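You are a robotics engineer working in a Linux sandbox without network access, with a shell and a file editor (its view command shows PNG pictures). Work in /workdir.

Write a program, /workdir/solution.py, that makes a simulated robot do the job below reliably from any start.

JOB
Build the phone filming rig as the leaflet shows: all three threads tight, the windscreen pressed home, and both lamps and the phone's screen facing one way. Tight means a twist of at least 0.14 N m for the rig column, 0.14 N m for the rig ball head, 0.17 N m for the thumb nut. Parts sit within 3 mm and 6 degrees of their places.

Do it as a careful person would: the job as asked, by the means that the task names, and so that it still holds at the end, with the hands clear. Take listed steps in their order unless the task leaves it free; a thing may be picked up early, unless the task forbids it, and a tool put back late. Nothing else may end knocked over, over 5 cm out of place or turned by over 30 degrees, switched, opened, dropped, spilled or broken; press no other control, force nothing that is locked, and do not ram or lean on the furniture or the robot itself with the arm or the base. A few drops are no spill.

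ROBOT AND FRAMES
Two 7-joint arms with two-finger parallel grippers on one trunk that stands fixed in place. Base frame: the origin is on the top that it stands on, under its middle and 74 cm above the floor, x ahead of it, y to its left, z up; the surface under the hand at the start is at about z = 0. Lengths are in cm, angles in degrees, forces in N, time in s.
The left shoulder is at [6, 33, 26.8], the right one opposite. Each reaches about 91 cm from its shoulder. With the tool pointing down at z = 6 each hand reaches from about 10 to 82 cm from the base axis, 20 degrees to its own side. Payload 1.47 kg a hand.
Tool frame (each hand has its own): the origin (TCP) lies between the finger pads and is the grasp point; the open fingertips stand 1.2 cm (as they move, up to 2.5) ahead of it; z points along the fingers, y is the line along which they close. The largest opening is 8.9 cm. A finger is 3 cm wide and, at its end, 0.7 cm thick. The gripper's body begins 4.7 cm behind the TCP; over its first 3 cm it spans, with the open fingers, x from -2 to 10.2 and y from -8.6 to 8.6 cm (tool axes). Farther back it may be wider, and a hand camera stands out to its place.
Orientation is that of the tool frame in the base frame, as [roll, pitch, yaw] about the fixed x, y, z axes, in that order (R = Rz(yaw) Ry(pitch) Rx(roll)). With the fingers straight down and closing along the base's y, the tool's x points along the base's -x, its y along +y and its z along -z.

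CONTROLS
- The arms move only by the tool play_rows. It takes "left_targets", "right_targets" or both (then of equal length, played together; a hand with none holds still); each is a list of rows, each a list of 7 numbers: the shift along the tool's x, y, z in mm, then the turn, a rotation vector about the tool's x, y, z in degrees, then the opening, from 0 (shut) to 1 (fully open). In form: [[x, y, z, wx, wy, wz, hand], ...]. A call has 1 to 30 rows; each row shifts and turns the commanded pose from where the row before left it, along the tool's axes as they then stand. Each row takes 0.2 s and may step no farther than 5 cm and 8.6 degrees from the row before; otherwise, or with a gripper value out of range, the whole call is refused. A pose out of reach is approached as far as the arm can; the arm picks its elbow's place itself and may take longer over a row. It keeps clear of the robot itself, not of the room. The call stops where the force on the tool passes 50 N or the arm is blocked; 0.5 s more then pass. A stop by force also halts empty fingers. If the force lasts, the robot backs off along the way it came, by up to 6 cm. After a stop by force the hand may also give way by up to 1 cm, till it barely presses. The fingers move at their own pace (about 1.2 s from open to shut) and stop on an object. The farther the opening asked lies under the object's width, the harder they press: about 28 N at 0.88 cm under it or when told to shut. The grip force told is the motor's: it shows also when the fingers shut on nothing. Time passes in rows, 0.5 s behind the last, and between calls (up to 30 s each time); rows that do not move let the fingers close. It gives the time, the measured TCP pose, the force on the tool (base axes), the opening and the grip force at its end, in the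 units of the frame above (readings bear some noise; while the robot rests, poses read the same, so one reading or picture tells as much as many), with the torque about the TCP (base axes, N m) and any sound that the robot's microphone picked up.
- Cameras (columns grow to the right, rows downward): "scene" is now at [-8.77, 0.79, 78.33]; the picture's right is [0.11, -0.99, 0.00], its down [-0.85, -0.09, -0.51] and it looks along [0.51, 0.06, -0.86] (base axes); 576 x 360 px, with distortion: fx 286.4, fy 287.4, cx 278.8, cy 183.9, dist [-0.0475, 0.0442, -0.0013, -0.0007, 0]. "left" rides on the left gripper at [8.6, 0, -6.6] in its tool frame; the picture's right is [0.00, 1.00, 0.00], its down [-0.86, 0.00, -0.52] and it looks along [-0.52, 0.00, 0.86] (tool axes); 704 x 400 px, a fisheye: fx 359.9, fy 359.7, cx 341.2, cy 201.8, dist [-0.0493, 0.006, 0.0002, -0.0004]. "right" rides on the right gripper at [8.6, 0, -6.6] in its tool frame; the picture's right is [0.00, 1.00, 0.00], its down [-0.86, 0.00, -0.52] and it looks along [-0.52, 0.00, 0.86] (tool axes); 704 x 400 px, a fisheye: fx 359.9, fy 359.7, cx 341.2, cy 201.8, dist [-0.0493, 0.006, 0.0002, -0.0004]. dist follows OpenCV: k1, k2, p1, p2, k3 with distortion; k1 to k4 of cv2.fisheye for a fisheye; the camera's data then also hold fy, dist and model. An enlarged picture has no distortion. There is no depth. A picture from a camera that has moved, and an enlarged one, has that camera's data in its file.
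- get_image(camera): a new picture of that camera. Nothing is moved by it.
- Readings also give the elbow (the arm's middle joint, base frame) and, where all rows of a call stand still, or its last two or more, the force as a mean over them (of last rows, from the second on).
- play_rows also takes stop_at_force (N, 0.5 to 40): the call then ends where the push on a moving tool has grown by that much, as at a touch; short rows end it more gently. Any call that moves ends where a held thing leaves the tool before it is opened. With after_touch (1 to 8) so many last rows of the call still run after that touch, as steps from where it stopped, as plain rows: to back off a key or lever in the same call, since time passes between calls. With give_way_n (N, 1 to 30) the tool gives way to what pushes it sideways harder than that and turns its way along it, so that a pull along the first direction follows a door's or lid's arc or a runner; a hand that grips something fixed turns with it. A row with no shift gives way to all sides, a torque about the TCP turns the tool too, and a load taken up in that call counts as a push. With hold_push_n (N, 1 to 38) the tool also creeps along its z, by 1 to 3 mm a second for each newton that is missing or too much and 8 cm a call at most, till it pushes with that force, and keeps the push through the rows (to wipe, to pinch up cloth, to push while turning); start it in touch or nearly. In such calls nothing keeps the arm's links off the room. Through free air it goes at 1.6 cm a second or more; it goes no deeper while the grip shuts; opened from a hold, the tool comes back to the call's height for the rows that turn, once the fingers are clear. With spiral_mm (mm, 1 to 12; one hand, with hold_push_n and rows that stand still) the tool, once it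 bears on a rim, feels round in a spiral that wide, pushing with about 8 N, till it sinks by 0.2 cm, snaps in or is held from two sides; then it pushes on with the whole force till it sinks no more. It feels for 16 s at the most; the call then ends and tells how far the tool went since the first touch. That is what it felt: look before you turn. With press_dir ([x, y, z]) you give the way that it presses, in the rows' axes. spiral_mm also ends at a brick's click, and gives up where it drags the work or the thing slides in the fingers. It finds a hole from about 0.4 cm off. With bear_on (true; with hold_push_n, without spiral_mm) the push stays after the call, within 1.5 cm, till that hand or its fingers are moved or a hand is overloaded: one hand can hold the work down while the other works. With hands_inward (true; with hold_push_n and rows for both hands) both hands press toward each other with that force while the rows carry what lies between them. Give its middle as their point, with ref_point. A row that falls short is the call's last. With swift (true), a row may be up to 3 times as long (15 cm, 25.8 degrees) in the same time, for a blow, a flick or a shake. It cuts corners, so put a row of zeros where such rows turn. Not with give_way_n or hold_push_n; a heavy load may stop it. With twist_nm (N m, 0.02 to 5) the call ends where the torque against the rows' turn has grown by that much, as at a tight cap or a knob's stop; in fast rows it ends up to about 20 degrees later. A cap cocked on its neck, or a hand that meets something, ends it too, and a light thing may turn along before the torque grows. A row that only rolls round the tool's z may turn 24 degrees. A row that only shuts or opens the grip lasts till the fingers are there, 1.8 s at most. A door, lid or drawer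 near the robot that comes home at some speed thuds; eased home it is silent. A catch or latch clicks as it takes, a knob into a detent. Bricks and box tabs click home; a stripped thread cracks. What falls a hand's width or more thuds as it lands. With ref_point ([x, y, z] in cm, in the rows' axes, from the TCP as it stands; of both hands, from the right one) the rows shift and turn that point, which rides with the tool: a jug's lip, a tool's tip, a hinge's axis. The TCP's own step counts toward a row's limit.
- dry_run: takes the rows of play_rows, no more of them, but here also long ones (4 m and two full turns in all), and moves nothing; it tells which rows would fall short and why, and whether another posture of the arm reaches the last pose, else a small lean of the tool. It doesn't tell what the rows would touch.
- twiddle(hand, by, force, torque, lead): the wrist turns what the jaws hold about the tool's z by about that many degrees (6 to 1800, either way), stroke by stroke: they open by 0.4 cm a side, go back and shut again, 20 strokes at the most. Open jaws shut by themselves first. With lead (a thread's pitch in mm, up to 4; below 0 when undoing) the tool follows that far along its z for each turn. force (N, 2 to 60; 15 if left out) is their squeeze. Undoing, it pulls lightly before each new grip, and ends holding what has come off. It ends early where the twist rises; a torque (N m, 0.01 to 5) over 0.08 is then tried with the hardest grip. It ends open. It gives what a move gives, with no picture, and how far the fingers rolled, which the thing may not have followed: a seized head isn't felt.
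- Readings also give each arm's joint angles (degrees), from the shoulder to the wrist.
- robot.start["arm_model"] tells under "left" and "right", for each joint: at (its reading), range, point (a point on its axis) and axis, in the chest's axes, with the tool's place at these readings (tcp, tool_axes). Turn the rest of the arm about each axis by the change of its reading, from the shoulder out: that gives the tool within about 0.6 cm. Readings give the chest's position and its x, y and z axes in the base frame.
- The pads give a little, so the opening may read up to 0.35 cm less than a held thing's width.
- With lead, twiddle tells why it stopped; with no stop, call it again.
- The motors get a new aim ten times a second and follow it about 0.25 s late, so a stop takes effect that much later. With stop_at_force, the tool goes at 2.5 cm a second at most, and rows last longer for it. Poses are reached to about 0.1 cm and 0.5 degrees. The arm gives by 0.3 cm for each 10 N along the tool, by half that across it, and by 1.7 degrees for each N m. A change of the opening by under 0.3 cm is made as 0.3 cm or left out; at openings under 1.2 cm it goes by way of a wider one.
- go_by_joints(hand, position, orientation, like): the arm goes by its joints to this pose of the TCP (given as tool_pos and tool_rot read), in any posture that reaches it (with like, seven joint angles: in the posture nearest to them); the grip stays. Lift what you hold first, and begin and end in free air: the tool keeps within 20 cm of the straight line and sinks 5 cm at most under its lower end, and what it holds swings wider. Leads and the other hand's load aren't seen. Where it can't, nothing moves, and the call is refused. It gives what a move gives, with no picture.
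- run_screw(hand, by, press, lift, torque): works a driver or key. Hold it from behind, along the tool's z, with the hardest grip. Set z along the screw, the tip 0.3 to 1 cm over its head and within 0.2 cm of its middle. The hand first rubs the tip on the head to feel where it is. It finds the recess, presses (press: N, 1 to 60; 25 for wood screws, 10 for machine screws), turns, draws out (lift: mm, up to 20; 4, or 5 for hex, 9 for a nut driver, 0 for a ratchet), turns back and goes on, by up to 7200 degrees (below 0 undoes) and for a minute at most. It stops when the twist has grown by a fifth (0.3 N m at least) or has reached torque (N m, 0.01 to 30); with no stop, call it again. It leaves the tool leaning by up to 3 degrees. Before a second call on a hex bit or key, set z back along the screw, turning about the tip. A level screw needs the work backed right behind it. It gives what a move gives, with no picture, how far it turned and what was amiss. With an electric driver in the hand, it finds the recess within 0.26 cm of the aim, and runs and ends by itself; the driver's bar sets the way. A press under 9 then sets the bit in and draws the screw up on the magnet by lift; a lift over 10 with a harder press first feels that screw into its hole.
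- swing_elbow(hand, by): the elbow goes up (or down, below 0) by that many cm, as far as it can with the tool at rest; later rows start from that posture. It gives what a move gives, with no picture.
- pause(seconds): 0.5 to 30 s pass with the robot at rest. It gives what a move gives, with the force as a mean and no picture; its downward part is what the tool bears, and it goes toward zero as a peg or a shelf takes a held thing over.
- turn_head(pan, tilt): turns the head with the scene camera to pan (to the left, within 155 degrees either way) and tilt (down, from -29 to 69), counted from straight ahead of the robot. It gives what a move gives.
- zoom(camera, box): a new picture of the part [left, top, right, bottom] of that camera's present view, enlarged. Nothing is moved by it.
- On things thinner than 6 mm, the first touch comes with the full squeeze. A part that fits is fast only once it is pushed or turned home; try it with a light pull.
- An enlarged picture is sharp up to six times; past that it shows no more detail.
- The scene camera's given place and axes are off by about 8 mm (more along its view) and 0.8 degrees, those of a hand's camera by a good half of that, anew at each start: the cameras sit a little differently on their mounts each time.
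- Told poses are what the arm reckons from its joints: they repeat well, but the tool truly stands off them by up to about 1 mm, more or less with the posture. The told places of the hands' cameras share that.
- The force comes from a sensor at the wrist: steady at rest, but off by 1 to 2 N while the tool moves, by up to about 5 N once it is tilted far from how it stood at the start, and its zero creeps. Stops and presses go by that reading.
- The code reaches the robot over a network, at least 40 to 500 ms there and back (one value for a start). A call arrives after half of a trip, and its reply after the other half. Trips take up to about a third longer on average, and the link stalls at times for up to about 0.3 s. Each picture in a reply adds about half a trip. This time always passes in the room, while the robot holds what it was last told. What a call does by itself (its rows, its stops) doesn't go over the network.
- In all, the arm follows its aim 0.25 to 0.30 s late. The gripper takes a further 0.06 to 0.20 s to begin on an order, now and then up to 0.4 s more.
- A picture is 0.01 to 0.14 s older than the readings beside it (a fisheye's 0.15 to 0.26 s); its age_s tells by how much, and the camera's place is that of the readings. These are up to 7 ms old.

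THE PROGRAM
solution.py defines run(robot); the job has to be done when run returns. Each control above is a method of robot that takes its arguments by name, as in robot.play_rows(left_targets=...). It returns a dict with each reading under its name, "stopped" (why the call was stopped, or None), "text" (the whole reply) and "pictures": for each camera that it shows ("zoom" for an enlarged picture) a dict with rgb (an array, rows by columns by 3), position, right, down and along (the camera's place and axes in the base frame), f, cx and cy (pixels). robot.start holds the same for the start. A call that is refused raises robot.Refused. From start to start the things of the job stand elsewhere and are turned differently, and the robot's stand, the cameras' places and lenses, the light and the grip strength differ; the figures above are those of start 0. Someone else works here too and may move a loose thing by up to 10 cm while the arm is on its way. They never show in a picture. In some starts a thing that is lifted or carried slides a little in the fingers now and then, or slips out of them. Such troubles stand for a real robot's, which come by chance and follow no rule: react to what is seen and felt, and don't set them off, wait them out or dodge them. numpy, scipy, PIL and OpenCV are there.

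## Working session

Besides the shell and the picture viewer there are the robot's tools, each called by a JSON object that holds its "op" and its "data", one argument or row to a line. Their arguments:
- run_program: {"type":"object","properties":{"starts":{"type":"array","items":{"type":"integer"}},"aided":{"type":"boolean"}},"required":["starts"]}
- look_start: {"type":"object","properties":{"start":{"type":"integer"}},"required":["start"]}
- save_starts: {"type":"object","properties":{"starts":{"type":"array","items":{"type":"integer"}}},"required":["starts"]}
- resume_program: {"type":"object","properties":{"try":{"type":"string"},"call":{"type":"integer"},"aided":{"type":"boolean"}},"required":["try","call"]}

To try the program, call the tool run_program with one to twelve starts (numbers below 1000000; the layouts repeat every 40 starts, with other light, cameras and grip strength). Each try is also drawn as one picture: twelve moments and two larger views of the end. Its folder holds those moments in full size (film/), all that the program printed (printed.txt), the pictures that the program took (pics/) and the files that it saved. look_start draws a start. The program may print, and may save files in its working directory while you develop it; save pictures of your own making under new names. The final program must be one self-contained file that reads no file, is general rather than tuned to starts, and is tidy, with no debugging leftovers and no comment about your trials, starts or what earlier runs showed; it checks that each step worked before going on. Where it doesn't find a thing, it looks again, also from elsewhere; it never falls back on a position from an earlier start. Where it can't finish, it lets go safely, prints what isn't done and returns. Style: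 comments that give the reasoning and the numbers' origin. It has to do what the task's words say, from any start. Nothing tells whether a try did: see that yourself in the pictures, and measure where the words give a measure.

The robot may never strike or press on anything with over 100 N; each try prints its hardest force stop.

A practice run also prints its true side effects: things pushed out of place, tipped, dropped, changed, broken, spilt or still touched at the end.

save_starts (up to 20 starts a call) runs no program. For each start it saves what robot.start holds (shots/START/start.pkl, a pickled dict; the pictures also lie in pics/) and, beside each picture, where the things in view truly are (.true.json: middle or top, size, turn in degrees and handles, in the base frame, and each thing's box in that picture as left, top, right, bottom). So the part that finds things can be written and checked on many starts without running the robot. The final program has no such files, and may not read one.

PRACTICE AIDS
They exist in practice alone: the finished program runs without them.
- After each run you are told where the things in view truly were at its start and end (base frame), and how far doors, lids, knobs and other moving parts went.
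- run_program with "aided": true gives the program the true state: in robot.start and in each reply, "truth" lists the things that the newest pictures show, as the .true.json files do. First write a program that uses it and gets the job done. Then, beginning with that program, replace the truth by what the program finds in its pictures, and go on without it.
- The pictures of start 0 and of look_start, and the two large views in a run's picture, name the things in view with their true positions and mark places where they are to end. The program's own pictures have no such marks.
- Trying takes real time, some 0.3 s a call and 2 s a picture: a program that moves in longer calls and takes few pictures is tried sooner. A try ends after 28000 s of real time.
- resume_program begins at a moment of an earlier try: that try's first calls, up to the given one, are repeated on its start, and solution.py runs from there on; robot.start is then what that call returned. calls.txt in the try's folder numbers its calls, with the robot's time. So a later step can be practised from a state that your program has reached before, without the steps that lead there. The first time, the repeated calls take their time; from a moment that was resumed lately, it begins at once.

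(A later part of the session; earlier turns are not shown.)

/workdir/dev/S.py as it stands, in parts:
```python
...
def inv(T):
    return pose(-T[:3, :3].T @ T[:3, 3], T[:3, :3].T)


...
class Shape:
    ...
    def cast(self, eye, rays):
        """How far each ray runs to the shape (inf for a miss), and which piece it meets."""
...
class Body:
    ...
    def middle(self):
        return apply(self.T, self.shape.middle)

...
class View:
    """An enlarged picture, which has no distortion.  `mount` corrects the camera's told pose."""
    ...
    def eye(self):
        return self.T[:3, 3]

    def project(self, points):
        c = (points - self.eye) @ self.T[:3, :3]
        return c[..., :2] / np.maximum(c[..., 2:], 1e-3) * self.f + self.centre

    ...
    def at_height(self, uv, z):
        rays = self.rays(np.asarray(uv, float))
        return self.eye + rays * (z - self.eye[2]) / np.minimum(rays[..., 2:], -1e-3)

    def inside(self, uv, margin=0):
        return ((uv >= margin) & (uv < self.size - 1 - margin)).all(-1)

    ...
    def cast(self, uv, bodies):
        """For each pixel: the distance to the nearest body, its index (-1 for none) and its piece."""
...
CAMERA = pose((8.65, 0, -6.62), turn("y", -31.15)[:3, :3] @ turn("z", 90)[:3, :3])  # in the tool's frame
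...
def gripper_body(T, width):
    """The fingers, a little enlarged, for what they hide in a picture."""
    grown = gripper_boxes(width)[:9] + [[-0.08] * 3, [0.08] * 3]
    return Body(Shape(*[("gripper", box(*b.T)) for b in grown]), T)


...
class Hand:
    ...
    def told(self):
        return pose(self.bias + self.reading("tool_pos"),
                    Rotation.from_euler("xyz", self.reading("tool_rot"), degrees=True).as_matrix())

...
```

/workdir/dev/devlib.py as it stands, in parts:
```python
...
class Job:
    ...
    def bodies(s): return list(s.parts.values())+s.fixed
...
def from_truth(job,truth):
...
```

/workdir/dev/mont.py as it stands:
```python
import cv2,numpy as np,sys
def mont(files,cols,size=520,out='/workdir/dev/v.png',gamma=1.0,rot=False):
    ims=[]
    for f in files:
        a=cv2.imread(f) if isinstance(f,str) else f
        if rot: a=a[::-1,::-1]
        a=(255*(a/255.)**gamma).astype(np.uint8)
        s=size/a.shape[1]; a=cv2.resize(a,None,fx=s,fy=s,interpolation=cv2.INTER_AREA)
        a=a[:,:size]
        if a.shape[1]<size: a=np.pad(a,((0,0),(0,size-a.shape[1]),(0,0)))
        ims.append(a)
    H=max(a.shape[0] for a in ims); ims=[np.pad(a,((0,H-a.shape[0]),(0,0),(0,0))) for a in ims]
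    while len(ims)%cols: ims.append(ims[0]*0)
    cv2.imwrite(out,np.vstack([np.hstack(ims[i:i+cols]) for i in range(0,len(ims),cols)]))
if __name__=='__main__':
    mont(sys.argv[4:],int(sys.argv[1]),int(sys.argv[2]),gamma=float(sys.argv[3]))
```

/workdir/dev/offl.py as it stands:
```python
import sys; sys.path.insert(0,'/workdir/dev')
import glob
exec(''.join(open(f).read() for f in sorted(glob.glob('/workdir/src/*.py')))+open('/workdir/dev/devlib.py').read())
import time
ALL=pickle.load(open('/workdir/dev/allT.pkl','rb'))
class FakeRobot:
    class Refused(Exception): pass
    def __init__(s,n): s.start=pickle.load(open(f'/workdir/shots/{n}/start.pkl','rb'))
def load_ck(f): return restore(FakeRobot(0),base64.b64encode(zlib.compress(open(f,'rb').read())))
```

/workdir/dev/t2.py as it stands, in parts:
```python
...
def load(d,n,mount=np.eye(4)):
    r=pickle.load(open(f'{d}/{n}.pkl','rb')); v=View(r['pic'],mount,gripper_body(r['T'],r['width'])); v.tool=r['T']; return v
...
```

{"op": "run_program", "data": {
  "starts": [81,82,84,90,95,101,104,110],
  "aided": true
}}

```text
start 81: the program ran to its end; ended at 131 s after 87 calls; force stops 0; side effects: none; picture: runs/019_start81/film.png
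truly, at the start (base frame, cm): cross bar middle [15.0, 16.9, 1.2], turned -88.0 degrees; video lamp middle [0.0, -46.8, 3.4], turned 61.0 degrees; white lamp filter middle [27.0, -44.0, 4.8], turned -90.0 degrees; video lamp middle [35.3, -32.3, 3.4], turned 59.0 degrees; orange lamp filter middle [31.0, -44.0, 4.8], turned -90.0 degrees; phone cradle middle [21.3, -46.6, 3.5], turned 171.0 degrees; teal phone middle [35.5, -44.0, 8.0], turned -90.0 degrees; rig microphone middle [32.3, 11.0, 3.8], turned 129.0 degrees; rig column middle [25.0, 20.2, 1.2], turned -43.0 degrees; rig ball head middle [41.5, -6.5, 1.9], turned -132.0 degrees; thumb nut middle [27.1, 10.9, 1.1], turned 125.0 degrees; foam windscreen middle [23.7, -25.5, 1.7], turned -25.0 degrees; leaflet middle [60.0, -11.1, 13.3], turned -88.0 degrees; weighted rig base middle [27.5, -9.5, 1.4], turned -90.0 degrees
truly, at the end (base frame, cm): cross bar middle [15.0, 16.9, 1.2], turned -88.0 degrees; video lamp middle [0.0, -46.8, 3.4], turned 61.0 degrees; white lamp filter middle [27.0, -44.0, 4.8], turned -90.0 degrees; video lamp middle [35.3, -32.3, 3.4], turned 59.0 degrees; orange lamp filter middle [31.0, -44.0, 4.8], turned -90.0 degrees; phone cradle middle [21.3, -46.6, 3.5], turned 171.0 degrees; teal phone middle [35.5, -44.0, 8.0], turned -90.0 degrees; rig microphone middle [32.3, 11.0, 3.8], turned 129.0 degrees; rig column middle [25.0, 20.2, 1.2], turned -43.0 degrees; rig ball head middle [41.5, -6.5, 1.9], turned -132.0 degrees; thumb nut middle [27.1, 10.9, 1.1], turned 125.0 degrees; foam windscreen middle [23.7, -25.5, 1.7], turned -25.0 degrees
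[58 86] calibrated left 8 [ 0.26 0.28 -1. ] [-0.43 -0.39 -0.31] [27.44 -9.51] 2.49
[85 126] calibrated right 8 [ 0.15 0.13 -0.06] [0.41 0.18 0.08] [27.39 -9.45] 1.13

start 82: the program ran to its end; ended at 128 s after 88 calls; force stops 0; side effects: none; picture: runs/019_start82/film.png
truly, at the start (base frame, cm): cross bar middle [45.9, 32.7, 1.2], turned -20.0 degrees; video lamp middle [26.0, -16.2, 3.4], turned 140.0 degrees; white lamp filter middle [32.0, -39.0, 4.8], turned -90.0 degrees; video lamp middle [46.5, -8.9, 3.4], turned -90.0 degrees; orange lamp filter middle [36.0, -39.0, 4.8], turned -90.0 degrees; phone cradle middle [16.1, -4.9, 3.5], turned -162.0 degrees; teal phone middle [40.5, -39.0, 8.0], turned -90.0 degrees; rig microphone middle [34.2, -14.7, 3.8], turned 104.0 degrees; rig column middle [33.1, -24.0, 1.2], turned -84.0 degrees; rig ball head middle [40.7, 12.3, 1.9], turned -120.0 degrees; thumb nut middle [-0.1, 11.8, 1.1], turned -54.0 degrees; foam windscreen middle [48.9, -28.5, 1.7], turned -67.0 degrees; leaflet middle [63.7, 0.9, 13.3], turned -91.0 degrees; weighted rig base middle [32.5, -4.5, 1.4], turned -90.0 degrees
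truly, at the end (base frame, cm): cross bar middle [45.9, 32.7, 1.2], turned -20.0 degrees; video lamp middle [26.0, -16.2, 3.4], turned 140.0 degrees; white lamp filter middle [32.0, -39.0, 4.8], turned -90.0 degrees; video lamp middle [46.5, -8.9, 3.4], turned -90.0 degrees; orange lamp filter middle [36.0, -39.0, 4.8], turned -90.0 degrees; phone cradle middle [16.1, -4.9, 3.5], turned -162.0 degrees; teal phone middle [40.5, -39.0, 8.0], turned -90.0 degrees; rig microphone middle [34.2, -14.7, 3.8], turned 104.0 degrees; rig column middle [33.1, -24.0, 1.2], turned -84.0 degrees; rig ball head middle [40.7, 12.3, 1.9], turned -120.0 degrees; thumb nut middle [-0.1, 11.8, 1.1], turned -54.0 degrees; foam windscreen middle [48.9, -28.5, 1.7], turned -67.0 degrees
[59 83] calibrated left 8 [-0.01 0.35 0.97] [ 0.19 -0.09 -0.14] [32.6 -4.57] 2.42
[86 124] calibrated right 8 [0.05 0.38 0.23] [ 0.3 -0.08 -0.45] [32.52 -4.55] 0.98

start 84: the program ran to its end; ended at 123 s after 88 calls; force stops 0; side effects: none; picture: runs/019_start84/film.png
truly, at the start (base frame, cm): cross bar middle [35.5, 38.3, 1.2], turned -76.0 degrees; video lamp middle [24.0, -0.6, 3.4], turned -126.0 degrees; white lamp filter middle [37.0, -29.0, 4.8], turned -90.0 degrees; video lamp middle [60.2, -29.7, 3.4], turned 62.0 degrees; orange lamp filter middle [41.0, -29.0, 4.8], turned -90.0 degrees; phone cradle middle [52.7, -11.4, 3.5], turned 6.0 degrees; teal phone middle [45.5, -29.0, 8.0], turned -90.0 degrees; rig microphone middle [43.3, -12.2, 3.8], turned -158.0 degrees; rig column middle [8.4, 19.3, 1.2], turned -60.0 degrees; rig ball head middle [21.1, 18.7, 1.9], turned -103.0 degrees; thumb nut middle [30.7, 16.1, 1.1], turned 116.0 degrees; foam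 windscreen middle [50.4, 0.8, 1.7], turned 89.0 degrees; weighted rig base middle [37.5, 5.5, 1.4], turned -90.0 degrees; leaflet middle [68.9, 0.0, 13.3], turned -92.0 degrees
truly, at the end (base frame, cm): cross bar middle [35.5, 38.3, 1.2], turned -76.0 degrees; video lamp middle [24.0, -0.6, 3.4], turned -126.0 degrees; white lamp filter middle [37.0, -29.0, 4.8], turned -90.0 degrees; video lamp middle [60.2, -29.7, 3.4], turned 62.0 degrees; orange lamp filter middle [41.0, -29.0, 4.8], turned -90.0 degrees; phone cradle middle [52.7, -11.4, 3.5], turned 6.0 degrees; teal phone middle [45.5, -29.0, 8.0], turned -90.0 degrees; rig microphone middle [43.3, -12.2, 3.8], turned -158.0 degrees; rig column middle [8.4, 19.3, 1.2], turned -60.0 degrees; rig ball head middle [21.1, 18.7, 1.9], turned -103.0 degrees; thumb nut middle [30.7, 16.1, 1.1], turned 116.0 degrees; foam windscreen middle [50.4, 0.8, 1.7], turned 89.0 degrees
[59 79] calibrated left 8 [0.26 0.01 0.13] [0.16 0.36 0.51] [37.63 5.46] 1.68
[86 118] calibrated right 8 [-0.15 0.21 0.71] [ 0.31 -0.08 -0.35] [37.45 5.45] 1.78

start 90: the program ran to its end; ended at 142 s after 88 calls; force stops 0; side effects: none; picture: runs/019_start90/film.png
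truly, at the start (base frame, cm): cross bar middle [7.6, 19.9, 1.2], turned 166.0 degrees; video lamp middle [18.8, 1.2, 3.4], turned 106.0 degrees; white lamp filter middle [32.0, -34.0, 4.8], turned -90.0 degrees; video lamp middle [28.8, -47.2, 3.4], turned -63.0 degrees; orange lamp filter middle [36.0, -34.0, 4.8], turned -90.0 degrees; phone cradle middle [43.7, -21.3, 3.5], turned -144.0 degrees; teal phone middle [40.5, -34.0, 8.0], turned -90.0 degrees; rig microphone middle [37.1, 17.3, 3.8], turned -30.0 degrees; rig column middle [47.2, -2.0, 1.2], turned -121.0 degrees; rig ball head middle [34.8, 35.0, 1.9], turned -113.0 degrees; thumb nut middle [26.9, 20.7, 1.1], turned -76.0 degrees; foam windscreen middle [40.7, -11.0, 1.7], turned -43.0 degrees; weighted rig base middle [32.5, 0.5, 1.4], turned -90.0 degrees; leaflet middle [63.9, -2.1, 13.3], turned -96.0 degrees
truly, at the end (base frame, cm): cross bar middle [7.6, 19.9, 1.2], turned 166.0 degrees; video lamp middle [18.8, 1.2, 3.4], turned 106.0 degrees; white lamp filter middle [32.0, -34.0, 4.8], turned -90.0 degrees; video lamp middle [28.8, -47.2, 3.4], turned -63.0 degrees; orange lamp filter middle [36.0, -34.0, 4.8], turned -90.0 degrees; phone cradle middle [43.7, -21.3, 3.5], turned -144.0 degrees; teal phone middle [40.5, -34.0, 8.0], turned -90.0 degrees; rig microphone middle [37.1, 17.3, 3.8], turned -30.0 degrees; rig column middle [47.2, -2.0, 1.2], turned -121.0 degrees; rig ball head middle [34.8, 35.0, 1.9], turned -113.0 degrees; thumb nut middle [26.9, 20.7, 1.1], turned -76.0 degrees; foam windscreen middle [40.7, -11.0, 1.7], turned -43.0 degrees
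[59 90] calibrated left 8 [ 0.24 0.14 -0.36] [-0.11 0.32 0.06] [32.55 0.45] 1.26
[86 136] calibrated right 8 [-0.44 0.28 -0.8 ] [-0.11 0.45 0.05] [32.49 0.53] 2.00

start 95: the program ran to its end; ended at 126 s after 85 calls; force stops 0; side effects: none; picture: runs/019_start95/film.png
truly, at the start (base frame, cm): cross bar middle [40.6, -8.1, 1.2], turned 170.0 degrees; video lamp middle [55.3, -52.7, 3.4], turned -179.0 degrees; white lamp filter middle [37.0, -59.0, 4.8], turned -90.0 degrees; video lamp middle [10.0, -56.9, 3.4], turned 5.0 degrees; orange lamp filter middle [41.0, -59.0, 4.8], turned -90.0 degrees; phone cradle middle [46.5, -46.7, 3.5], turned -98.0 degrees; teal phone middle [45.5, -59.0, 8.0], turned -90.0 degrees; rig microphone middle [36.3, -48.6, 3.8], turned 61.0 degrees; rig column middle [53.8, -23.1, 1.2], turned -37.0 degrees; rig ball head middle [12.3, -4.0, 1.9], turned -24.0 degrees; thumb nut middle [48.1, 8.5, 1.1], turned 84.0 degrees; foam windscreen middle [25.4, -19.4, 1.7], turned -14.0 degrees; weighted rig base middle [37.5, -24.5, 1.4], turned -90.0 degrees; leaflet middle [70.0, -22.9, 13.3], turned -92.0 degrees
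truly, at the end (base frame, cm): cross bar middle [40.6, -8.1, 1.2], turned 170.0 degrees; video lamp middle [55.3, -52.7, 3.4], turned -179.0 degrees; white lamp filter middle [37.0, -59.0, 4.8], turned -90.0 degrees; video lamp middle [10.0, -56.9, 3.4], turned 5.0 degrees; orange lamp filter middle [41.0, -59.0, 4.8], turned -90.0 degrees; phone cradle middle [46.5, -46.7, 3.5], turned -98.0 degrees; teal phone middle [45.5, -59.0, 8.0], turned -90.0 degrees; rig microphone middle [36.3, -48.6, 3.8], turned 61.0 degrees; rig column middle [53.8, -23.1, 1.2], turned -37.0 degrees; rig ball head middle [12.3, -4.0, 1.9], turned -24.0 degrees; thumb nut middle [48.1, 8.5, 1.1], turned 84.0 degrees; foam windscreen middle [25.4, -19.4, 1.7], turned -14.0 degrees
[58 83] calibrated left 8 [-0.09 0.59 -0.43] [-0.38 0.04 -0.37] [ 37.53 -24.45] 2.01
[84 123] calibrated right 8 [-0.04 0.71 0.59] [-0.28 0.3 -0.01] [ 37.51 -24.41] 1.78

start 101: the program ran to its end; ended at 130 s after 88 calls; force stops 0; side effects: none; picture: runs/019_start101/film.png
truly, at the start (base frame, cm): cross bar middle [39.8, 48.4, 1.2], turned -52.0 degrees; video lamp middle [34.3, -21.1, 3.4], turned -1.0 degrees; white lamp filter middle [12.7, -11.3, 4.8], turned -135.0 degrees; video lamp middle [42.4, -3.1, 3.4], turned 153.0 degrees; orange lamp filter middle [15.6, -14.1, 4.8], turned -135.0 degrees; phone cradle middle [13.3, 12.3, 3.5], turned 8.0 degrees; teal phone middle [18.7, -17.3, 8.0], turned -135.0 degrees; rig microphone middle [12.5, -0.5, 3.8], turned -82.0 degrees; rig column middle [48.6, 4.5, 1.2], turned 150.0 degrees; rig ball head middle [33.0, 32.8, 1.9], turned 83.0 degrees; thumb nut middle [47.3, 20.4, 1.1], turned 124.0 degrees; foam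 windscreen middle [27.3, -7.7, 1.7], turned 2.0 degrees; leaflet middle [60.3, -7.9, 13.3], turned -134.0 degrees; weighted rig base middle [37.5, 12.7, 1.4], turned -135.0 degrees
truly, at the end (base frame, cm): cross bar middle [39.8, 48.4, 1.2], turned -52.0 degrees; video lamp middle [34.3, -21.1, 3.4], turned -1.0 degrees; white lamp filter middle [12.7, -11.3, 4.8], turned -135.0 degrees; video lamp middle [42.4, -3.1, 3.4], turned 153.0 degrees; orange lamp filter middle [15.6, -14.1, 4.8], turned -135.0 degrees; phone cradle middle [13.3, 12.3, 3.5], turned 8.0 degrees; teal phone middle [18.7, -17.3, 8.0], turned -135.0 degrees; rig microphone middle [12.5, -0.5, 3.8], turned -82.0 degrees; rig column middle [48.6, 4.5, 1.2], turned 150.0 degrees; rig ball head middle [33.0, 32.8, 1.9], turned 83.0 degrees; thumb nut middle [47.3, 20.4, 1.1], turned 124.0 degrees; foam windscreen middle [27.3, -7.7, 1.7], turned 2.0 degrees
[58 82] calibrated left 8 [-0.19 -0.27 0.93] [-0.28 -0.52 -0.25] [37.52 12.71] 2.32
[85 124] calibrated right 8 [ 0.18 0.16 -0.45] [-0.2 -0.07 0.01] [37.56 12.67] 1.14

start 104: the program ran to its end; ended at 127 s after 87 calls; force stops 0; side effects: none; picture: runs/019_start104/film.png
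truly, at the start (base frame, cm): cross bar middle [16.7, 20.4, 1.2], turned 90.0 degrees; video lamp middle [45.1, -1.8, 3.4], turned -92.0 degrees; white lamp filter middle [37.0, -49.0, 4.8], turned -90.0 degrees; video lamp middle [22.4, -15.5, 3.4], turned 124.0 degrees; orange lamp filter middle [41.0, -49.0, 4.8], turned -90.0 degrees; phone cradle middle [19.4, -50.0, 3.5], turned -146.0 degrees; teal phone middle [45.5, -49.0, 8.0], turned -90.0 degrees; rig microphone middle [28.1, -47.5, 3.8], turned -67.0 degrees; rig column middle [28.0, 27.8, 1.2], turned 145.0 degrees; rig ball head middle [21.3, -4.2, 1.9], turned -19.0 degrees; thumb nut middle [32.7, 13.8, 1.1], turned 76.0 degrees; foam windscreen middle [44.5, -26.3, 1.7], turned 144.0 degrees; leaflet middle [60.5, -14.2, 13.3], turned -91.0 degrees; weighted rig base middle [37.5, -14.5, 1.4], turned -90.0 degrees
truly, at the end (base frame, cm): cross bar middle [16.7, 20.4, 1.2], turned 90.0 degrees; video lamp middle [45.1, -1.8, 3.4], turned -92.0 degrees; white lamp filter middle [37.0, -49.0, 4.8], turned -90.0 degrees; video lamp middle [22.4, -15.5, 3.4], turned 124.0 degrees; orange lamp filter middle [41.0, -49.0, 4.8], turned -90.0 degrees; phone cradle middle [19.4, -50.0, 3.5], turned -146.0 degrees; teal phone middle [45.5, -49.0, 8.0], turned -90.0 degrees; rig microphone middle [28.1, -47.5, 3.8], turned -67.0 degrees; rig column middle [28.0, 27.8, 1.2], turned 145.0 degrees; rig ball head middle [21.3, -4.2, 1.9], turned -19.0 degrees; thumb nut middle [32.7, 13.8, 1.1], turned 76.0 degrees; foam windscreen middle [44.5, -26.3, 1.7], turned 144.0 degrees
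[58 82] calibrated left 8 [-0.35 0.04 -0.66] [-0.12 -0.37 -0.06] [ 37.43 -14.44] 1.64
[85 122] calibrated right 8 [-0.04 0.29 -0.77] [0.45 0.23 0.45] [ 37.44 -14.46] 1.92

start 110: the program ran to its end; ended at 165 s after 88 calls; force stops 0; side effects: none; picture: runs/019_start110/film.png
truly, at the start (base frame, cm): cross bar middle [22.5, 33.8, 1.2], turned 126.0 degrees; video lamp middle [24.2, 14.1, 3.4], turned -110.0 degrees; white lamp filter middle [37.0, -29.0, 4.8], turned -90.0 degrees; video lamp middle [50.5, -1.3, 3.4], turned -148.0 degrees; orange lamp filter middle [41.0, -29.0, 4.8], turned -90.0 degrees; phone cradle middle [33.0, -11.0, 3.5], turned -120.0 degrees; teal phone middle [45.5, -29.0, 8.0], turned -90.0 degrees; rig microphone middle [46.4, -9.8, 3.8], turned -137.0 degrees; rig column middle [20.9, 4.6, 1.2], turned -147.0 degrees; rig ball head middle [51.0, 21.7, 1.9], turned -79.0 degrees; thumb nut middle [52.2, 14.6, 1.1], turned -91.0 degrees; foam windscreen middle [39.6, -11.4, 1.7], turned 88.0 degrees; weighted rig base middle [37.5, 5.5, 1.4], turned -90.0 degrees; leaflet middle [69.0, 5.5, 13.3], turned -91.0 degrees
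truly, at the end (base frame, cm): cross bar middle [22.5, 33.8, 1.2], turned 126.0 degrees; video lamp middle [24.2, 14.1, 3.4], turned -110.0 degrees; white lamp filter middle [37.0, -29.0, 4.8], turned -90.0 degrees; video lamp middle [50.5, -1.3, 3.4], turned -148.0 degrees; orange lamp filter middle [41.0, -29.0, 4.8], turned -90.0 degrees; phone cradle middle [33.0, -11.0, 3.5], turned -120.0 degrees; teal phone middle [45.5, -29.0, 8.0], turned -90.0 degrees; rig microphone middle [46.4, -9.8, 3.8], turned -137.0 degrees; rig column middle [20.9, 4.6, 1.2], turned -147.0 degrees; rig ball head middle [51.0, 21.7, 1.9], turned -79.0 degrees; thumb nut middle [52.2, 14.6, 1.1], turned -91.0 degrees; foam windscreen middle [39.6, -11.4, 1.7], turned 88.0 degrees
[59 107] calibrated left 8 [-0.01 0.66 -1.46] [ 0.16 -0.21 -0.31] [37.63 5.52] 3.65
[86 158] calibrated right 8 [-0.09 0.39 -0.34] [0.26 0.23 0.16] [37.6 5.48] 1.61
```

```bash
cd /workdir && cat > dev/sv.py <<'EOF'
from offl import *
from mont import mont
RUNS=sorted(glob.glob('/workdir/runs/019_start*'),key=lambda d:int(d.split('start')[1]))
def truth_job(n):
    job=Job(FakeRobot(n%40)); a=ALL[n%40]; from_truth(job,list(a.values()) if isinstance(a,dict) else a); return job
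def load_survey(d,cal=True):
    n=int(d.split('start')[1]); r=pickle.load(open(d+'/survey.pkl','rb')); vs=[]
    for x in r['views']:
        v=View(x['pic'],r['mounts'][x['side']=='right'] if cal else np.eye(4)); v.gripper=gripper_body(v.told@inv(CAMERA),x['width']); v.side=x['side']; v.q=x['q']; v.width=x['width']; vs.append(v)
    return n,vs,r['mounts']
EOF
cat > dev/t8.py <<'EOF'
from sv import *
import collections
S=collections.defaultdict(list)
for d in RUNS:
    n,vs,_=load_survey(d); job=truth_job(n); B=job.bodies(); C=collections.defaultdict(list)
    for side in('left','right'):
        V=[v for v in vs if v.side==side]
        g=np.array([[x,y,0] for x in range(14,46,1) for y in range(-25,26,1)],float)
        cols=[]
        for v in V:
            uv=v.project(g); uv=uv[v.inside(uv)&(uv[:,1]<400)].astype(int); cols.append(v.smooth[uv[:,1],uv[:,0]])
        tab=np.median(np.concatenate(cols),0); print(n,side,tab.round(),[np.median(c,0).round().tolist() for c in cols if len(c)>200])
        for v in V:
            uv=np.stack(np.meshgrid(np.arange(0,704,2),np.arange(0,400,2)),-1).reshape(-1,2)
            _,w,k=v.cast(uv.astype(float),B); lab=(w*20+k).reshape(200,352).astype(np.float32); ok=((cv2.erode(lab,np.ones((3,3)))==cv2.dilate(lab,np.ones((3,3))))).ravel()
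            c=(v.smooth[uv[:,1],uv[:,0]]+4)/(tab+4); f=np.c_[np.log(c[:,1]),np.log(c[:,0]/c[:,1]),np.log(c[:,2]/c[:,1])]
            P=v.at_height(uv,0); S['table'].append(f[(w<0)&(P[:,0]>14)&(P[:,0]<50)&(abs(P[:,1])<30)][::20])
            for i,b in enumerate(B):
                for j,col in enumerate(b.shape.colours): S[col+' '+getattr(b,'kind','')].append(f[ok&(w==i)&(k==j)])
for k,v in sorted(S.items()):
    v=np.concatenate(v)
    if len(v): print('%-20s %6d'%(k,len(v)),*[np.percentile(v[:,i],[3,15,50,85,97]).round(2) for i in range(3)])
EOF
cd dev && python3 t8.py
```

```text
81 left [176. 159. 134.] [[196.0, 177.0, 151.0], [176.0, 159.0, 133.0], [174.0, 158.0, 133.0]]
81 right [154. 145. 123.] [[154.0, 145.0, 123.0], [153.0, 144.0, 122.0]]
82 left [152. 140. 116.] [[146.0, 134.0, 111.0], [157.0, 145.0, 120.0]]
82 right [176. 160. 125.] [[175.0, 159.0, 125.0], [182.0, 166.0, 130.0]]
84 left [129. 121. 101.] [[125.0, 118.0, 98.0], [131.0, 123.0, 103.0]]
84 right [158. 145. 120.] [[153.0, 140.0, 116.0], [165.0, 151.0, 125.0]]
90 left [168. 152. 128.] [[180.0, 163.0, 138.0], [163.0, 148.0, 124.0], [172.0, 157.0, 132.0]]
90 right [162. 153. 130.] [[164.0, 154.0, 133.0], [164.0, 154.0, 132.0]]
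95 left [170. 162. 142.] [[183.0, 174.0, 152.0], [161.0, 153.0, 134.0], [176.0, 168.0, 147.0]]
95 right [197. 187. 166.] [[152.0, 154.0, 140.0], [196.0, 186.0, 166.0], [199.0, 189.0, 168.0]]
101 left [156. 145. 124.] [[154.0, 142.0, 121.0], [158.0, 147.0, 125.0]]
101 right [147. 138. 121.] [[132.0, 126.0, 113.0], [152.0, 143.0, 125.0], [144.0, 136.0, 119.0]]
104 left [162. 155. 134.] [[160.0, 153.0, 132.0], [163.0, 156.0, 136.0]]
104 right [155. 146. 125.] [[157.0, 147.0, 126.0], [155.0, 146.0, 125.0]]
110 left [164. 150. 121.] [[199.0, 181.0, 149.0], [162.0, 148.0, 119.0], [165.0, 151.0, 122.0]]
110 right [160. 147. 122.] [[162.0, 149.0, 123.0], [160.0, 147.0, 122.0]]
black ball head        3922 [-1.73 -1.53 -1.2  -0.97 -0.82] [-0.1  -0.08 -0.07 -0.03  0.01] [-0.01  0.07  0.16  0.18  0.2 ]
black base            48769 [-1.08 -0.99 -0.89 -0.79 -0.72] [-0.1  -0.09 -0.08 -0.07 -0.06] [0.14 0.15 0.16 0.17 0.19]
black column            284 [-1.9  -1.72 -1.41 -1.06 -0.86] [-0.11 -0.1  -0.06 -0.01  0.03] [-0.05  0.    0.13  0.19  0.2 ]
black cradle           3702 [-2.18 -1.9  -1.69 -1.46 -1.26] [-0.09 -0.06 -0.03 -0.    0.02] [0.01 0.05 0.08 0.14 0.17]
black lamp             9897 [-1.83 -1.65 -1.11 -0.92 -0.77] [-0.09 -0.08 -0.06 -0.01  0.02] [0.   0.04 0.14 0.16 0.18]
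black microphone        667 [-2.01 -1.86 -1.65 -1.41 -1.15] [-0.06 -0.03 -0.    0.02  0.04] [-0.06 -0.02  0.02  0.07  0.12]
blue nut                926 [-1.13 -0.75 -0.54 -0.44 -0.38] [-0.47 -0.44 -0.4  -0.37 -0.35] [0.6  0.62 0.65 0.67 0.69]
brass bar               329 [-1.25 -1.04 -0.69 -0.07  0.34] [-0.02  0.05  0.1   0.12  0.14] [-0.67 -0.55 -0.45 -0.26 -0.09]
orange filter           460 [-1.36 -1.18 -0.97 -0.81 -0.71] [0.32 0.37 0.41 0.44 0.46] [-0.85 -0.79 -0.67 -0.5  -0.4 ]
paper                604854 [-1.55 -0.48 -0.03  0.06  0.12] [-0.09 -0.05 -0.04 -0.04 -0.01] [0.05 0.07 0.08 0.1  0.14]
red windscreen         4886 [-1.54 -1.25 -1.05 -0.67 -0.16] [0.02 0.26 1.05 1.08 1.1 ] [-0.06 -0.02  0.    0.02  0.03]
steel ball head         222 [-1.4  -1.08 -0.63 -0.32 -0.16] [-0.09 -0.08 -0.06 -0.02  0.01] [-0.    0.05  0.13  0.15  0.18]
steel bar             15425 [-0.69 -0.4  -0.05  0.3   0.5 ] [-0.1  -0.09 -0.08 -0.07 -0.02] [0.01 0.12 0.15 0.16 0.17]
steel base                3 [-0.18 -0.13  0.02  0.17  0.23] [-0.08 -0.07 -0.07 -0.07 -0.07] [0.14 0.14 0.15 0.15 0.15]
steel column           3061 [-0.58 -0.5  -0.21  0.21  0.42] [-0.1  -0.09 -0.08 -0.04 -0.02] [0.01 0.06 0.13 0.15 0.17]
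steel microphone        853 [-0.61 -0.49 -0.24  0.12  0.23] [-0.1  -0.09 -0.07 -0.02  0.03] [0.01 0.03 0.11 0.15 0.16]
table                 28865 [-0.28 -0.07  0.02  0.09  0.15] [-0.01 -0.    0.    0.01  0.01] [-0.02 -0.01 -0.    0.01  0.02]
teal phone             9054 [-2.19 -1.63 -0.96 -0.49 -0.24] [-0.76 -0.66  0.02  0.13  0.52] [-0.79 -0.2  -0.06  0.07  0.1 ]
white filter            307 [-0.56 -0.38 -0.28 -0.17 -0.11] [-0.04 -0.03 -0.02 -0.01  0.  ] [0.03 0.04 0.06 0.07 0.08]
white lamp              718 [-0.65 -0.47 -0.33 -0.21 -0.15] [0.01 0.01 0.02 0.03 0.04] [-0.15 -0.09 -0.07 -0.04 -0.03]
wood                  20930 [-0.85 -0.71 -0.47 -0.23 -0.13] [0.06 0.07 0.09 0.11 0.14] [-0.22 -0.15 -0.1  -0.08 -0.06]
```

```bash
cd /workdir && ls runs/007_start0 runs/009_start0 | tr '\n' ' '; cd dev; python3 - <<'EOF'
from sv import *
ims=[]
for d in RUNS[:8]:
    n,vs,_=load_survey(d); job=truth_job(n); p=job.parts['phone']
    for v in vs:
        s=(v.eye-p.middle())@p.T[:3,1]; uv=v.project(p.middle())
        if abs(s)>17 and v.inside(uv,70) and uv[1]<400:
            u=uv.astype(int); ims.append((255*(v.rgb[u[1]-70:u[1]+70,u[0]-70:u[0]+70,::-1]/255)**.7).astype(np.uint8))
mont([cv2.resize(i,None,fx=2,fy=2,interpolation=cv2.INTER_CUBIC) for i in ims[:10]],5,280)
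EOF
```

```text
runs/007_start0: calls.txt cross_bar0.pkl cross_bar0.png cross_bar1.pkl cross_bar1.png cross_bar2.pkl cross_bar2.png film film.png foam_windscreen_0.pkl foam_windscreen_0.png foam_windscreen_1.pkl foam_windscreen_1.png foam_windscreen_2.pkl foam_windscreen_2.png orange_lamp_filter_0.pkl orange_lamp_filter_0.png orange_lamp_filter_1.pkl orange_lamp_filter_1.png orange_lamp_filter_2.pkl orange_lamp_filter_2.png phone_cradle_0.pkl phone_cradle_0.png phone_cradle_1.pkl phone_cradle_1.png phone_cradle_2.pkl phone_cradle_2.png pics printed.txt rig_ball_head0.pkl rig_ball_head0.png rig_ball_head1.pkl rig_ball_head1.png rig_ball_head2.pkl rig_ball_head2.png rig_column0.pkl rig_column0.png rig_column1.pkl rig_column1.png rig_column2.pkl rig_column2.png rig_microphone_0.pkl rig_microphone_0.png rig_microphone_1.pkl rig_microphone_1.png rig_microphone_2.pkl rig_microphone_2.png solution.py thumb_nut0.pkl thumb_nut0.png thumb_nut1.pkl thumb_nut1.png thumb_nut2.pkl thumb_nut2.png video_lamp2_0.pkl video_lamp2_0.png video_lamp2_1.pkl video_lamp2_1.png video_lamp2_2.pkl video_lamp2_2.png video_lamp_0.pkl video_lamp_0.png video_lamp_1.pkl video_lamp_1.png video_lamp_2.pkl video_lamp_2.png weighted_rig_base0.pkl weighted_rig_base0.png weighted_rig_base1.pkl weighted_rig_base1.png weighted_rig_base2.pkl weighted_rig_base2.png  runs/009_start0: bar1.pkl bar1.png bar1_T.pkl bar1own.pkl bar1own.png bar2.pkl bar2.png bar2_T.pkl calls.txt cradle0.pkl cradle0.png cradle0_T.pkl cradle1.pkl cradle1.png cradle1_T.pkl cradle1own.pkl cradle1own.png cradle2.pkl cradle2.png cradle2_T.pkl film film.png filter0.pkl filter0.png filter0_T.pkl filter1.pkl filter1.png filter1_T.pkl filter1own.pkl filter1own.png filter2.pkl filter2.png filter2_T.pkl lamp0.pkl lamp0.png lamp0_T.pkl lamp1.pkl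 lamp1.png lamp1_T.pkl lamp1own.pkl lamp1own.png lamp2.pkl lamp2.png lamp2_T.pkl microphone0.pkl microphone0.png microphone0_T.pkl microphone1.pkl microphone1.png microphone1_T.pkl microphone1own.pkl microphone1own.png microphone2.pkl microphone2.png microphone2_T.pkl nut0.pkl nut0.png nut0_T.pkl nut1.pkl nut1.png nut1_T.pkl nut1own.pkl nut1own.png nut2.pkl nut2.png nut2_T.pkl phone0.pkl phone0.png phone0_T.pkl phone1.pkl phone1.png phone1_T.pkl phone1own.pkl phone1own.png phone2.pkl phone2.png phone2_T.pkl pics printed.txt solution.py 
```

View /workdir/dev/v.png

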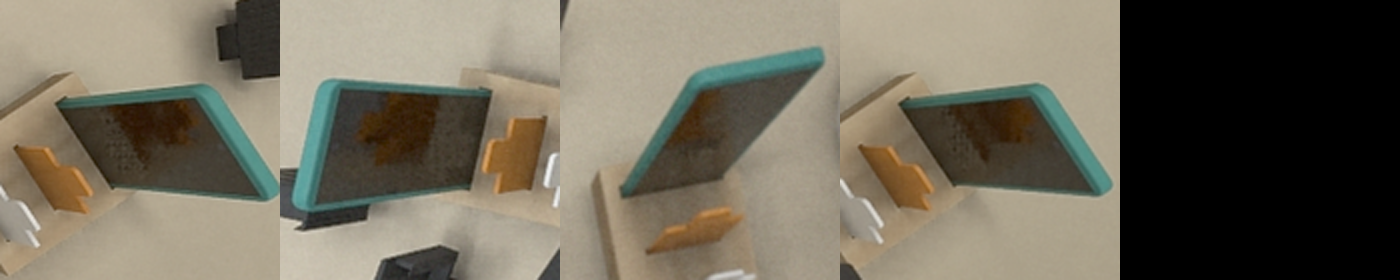

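```bash
cd /workdir && python3 dev/mont.py 4 400 0.7 runs/009_start0/phone0.png runs/009_start0/phone1.png runs/009_start0/phone2.png runs/009_start0/phone1own.png
```

```text
(no output)
```

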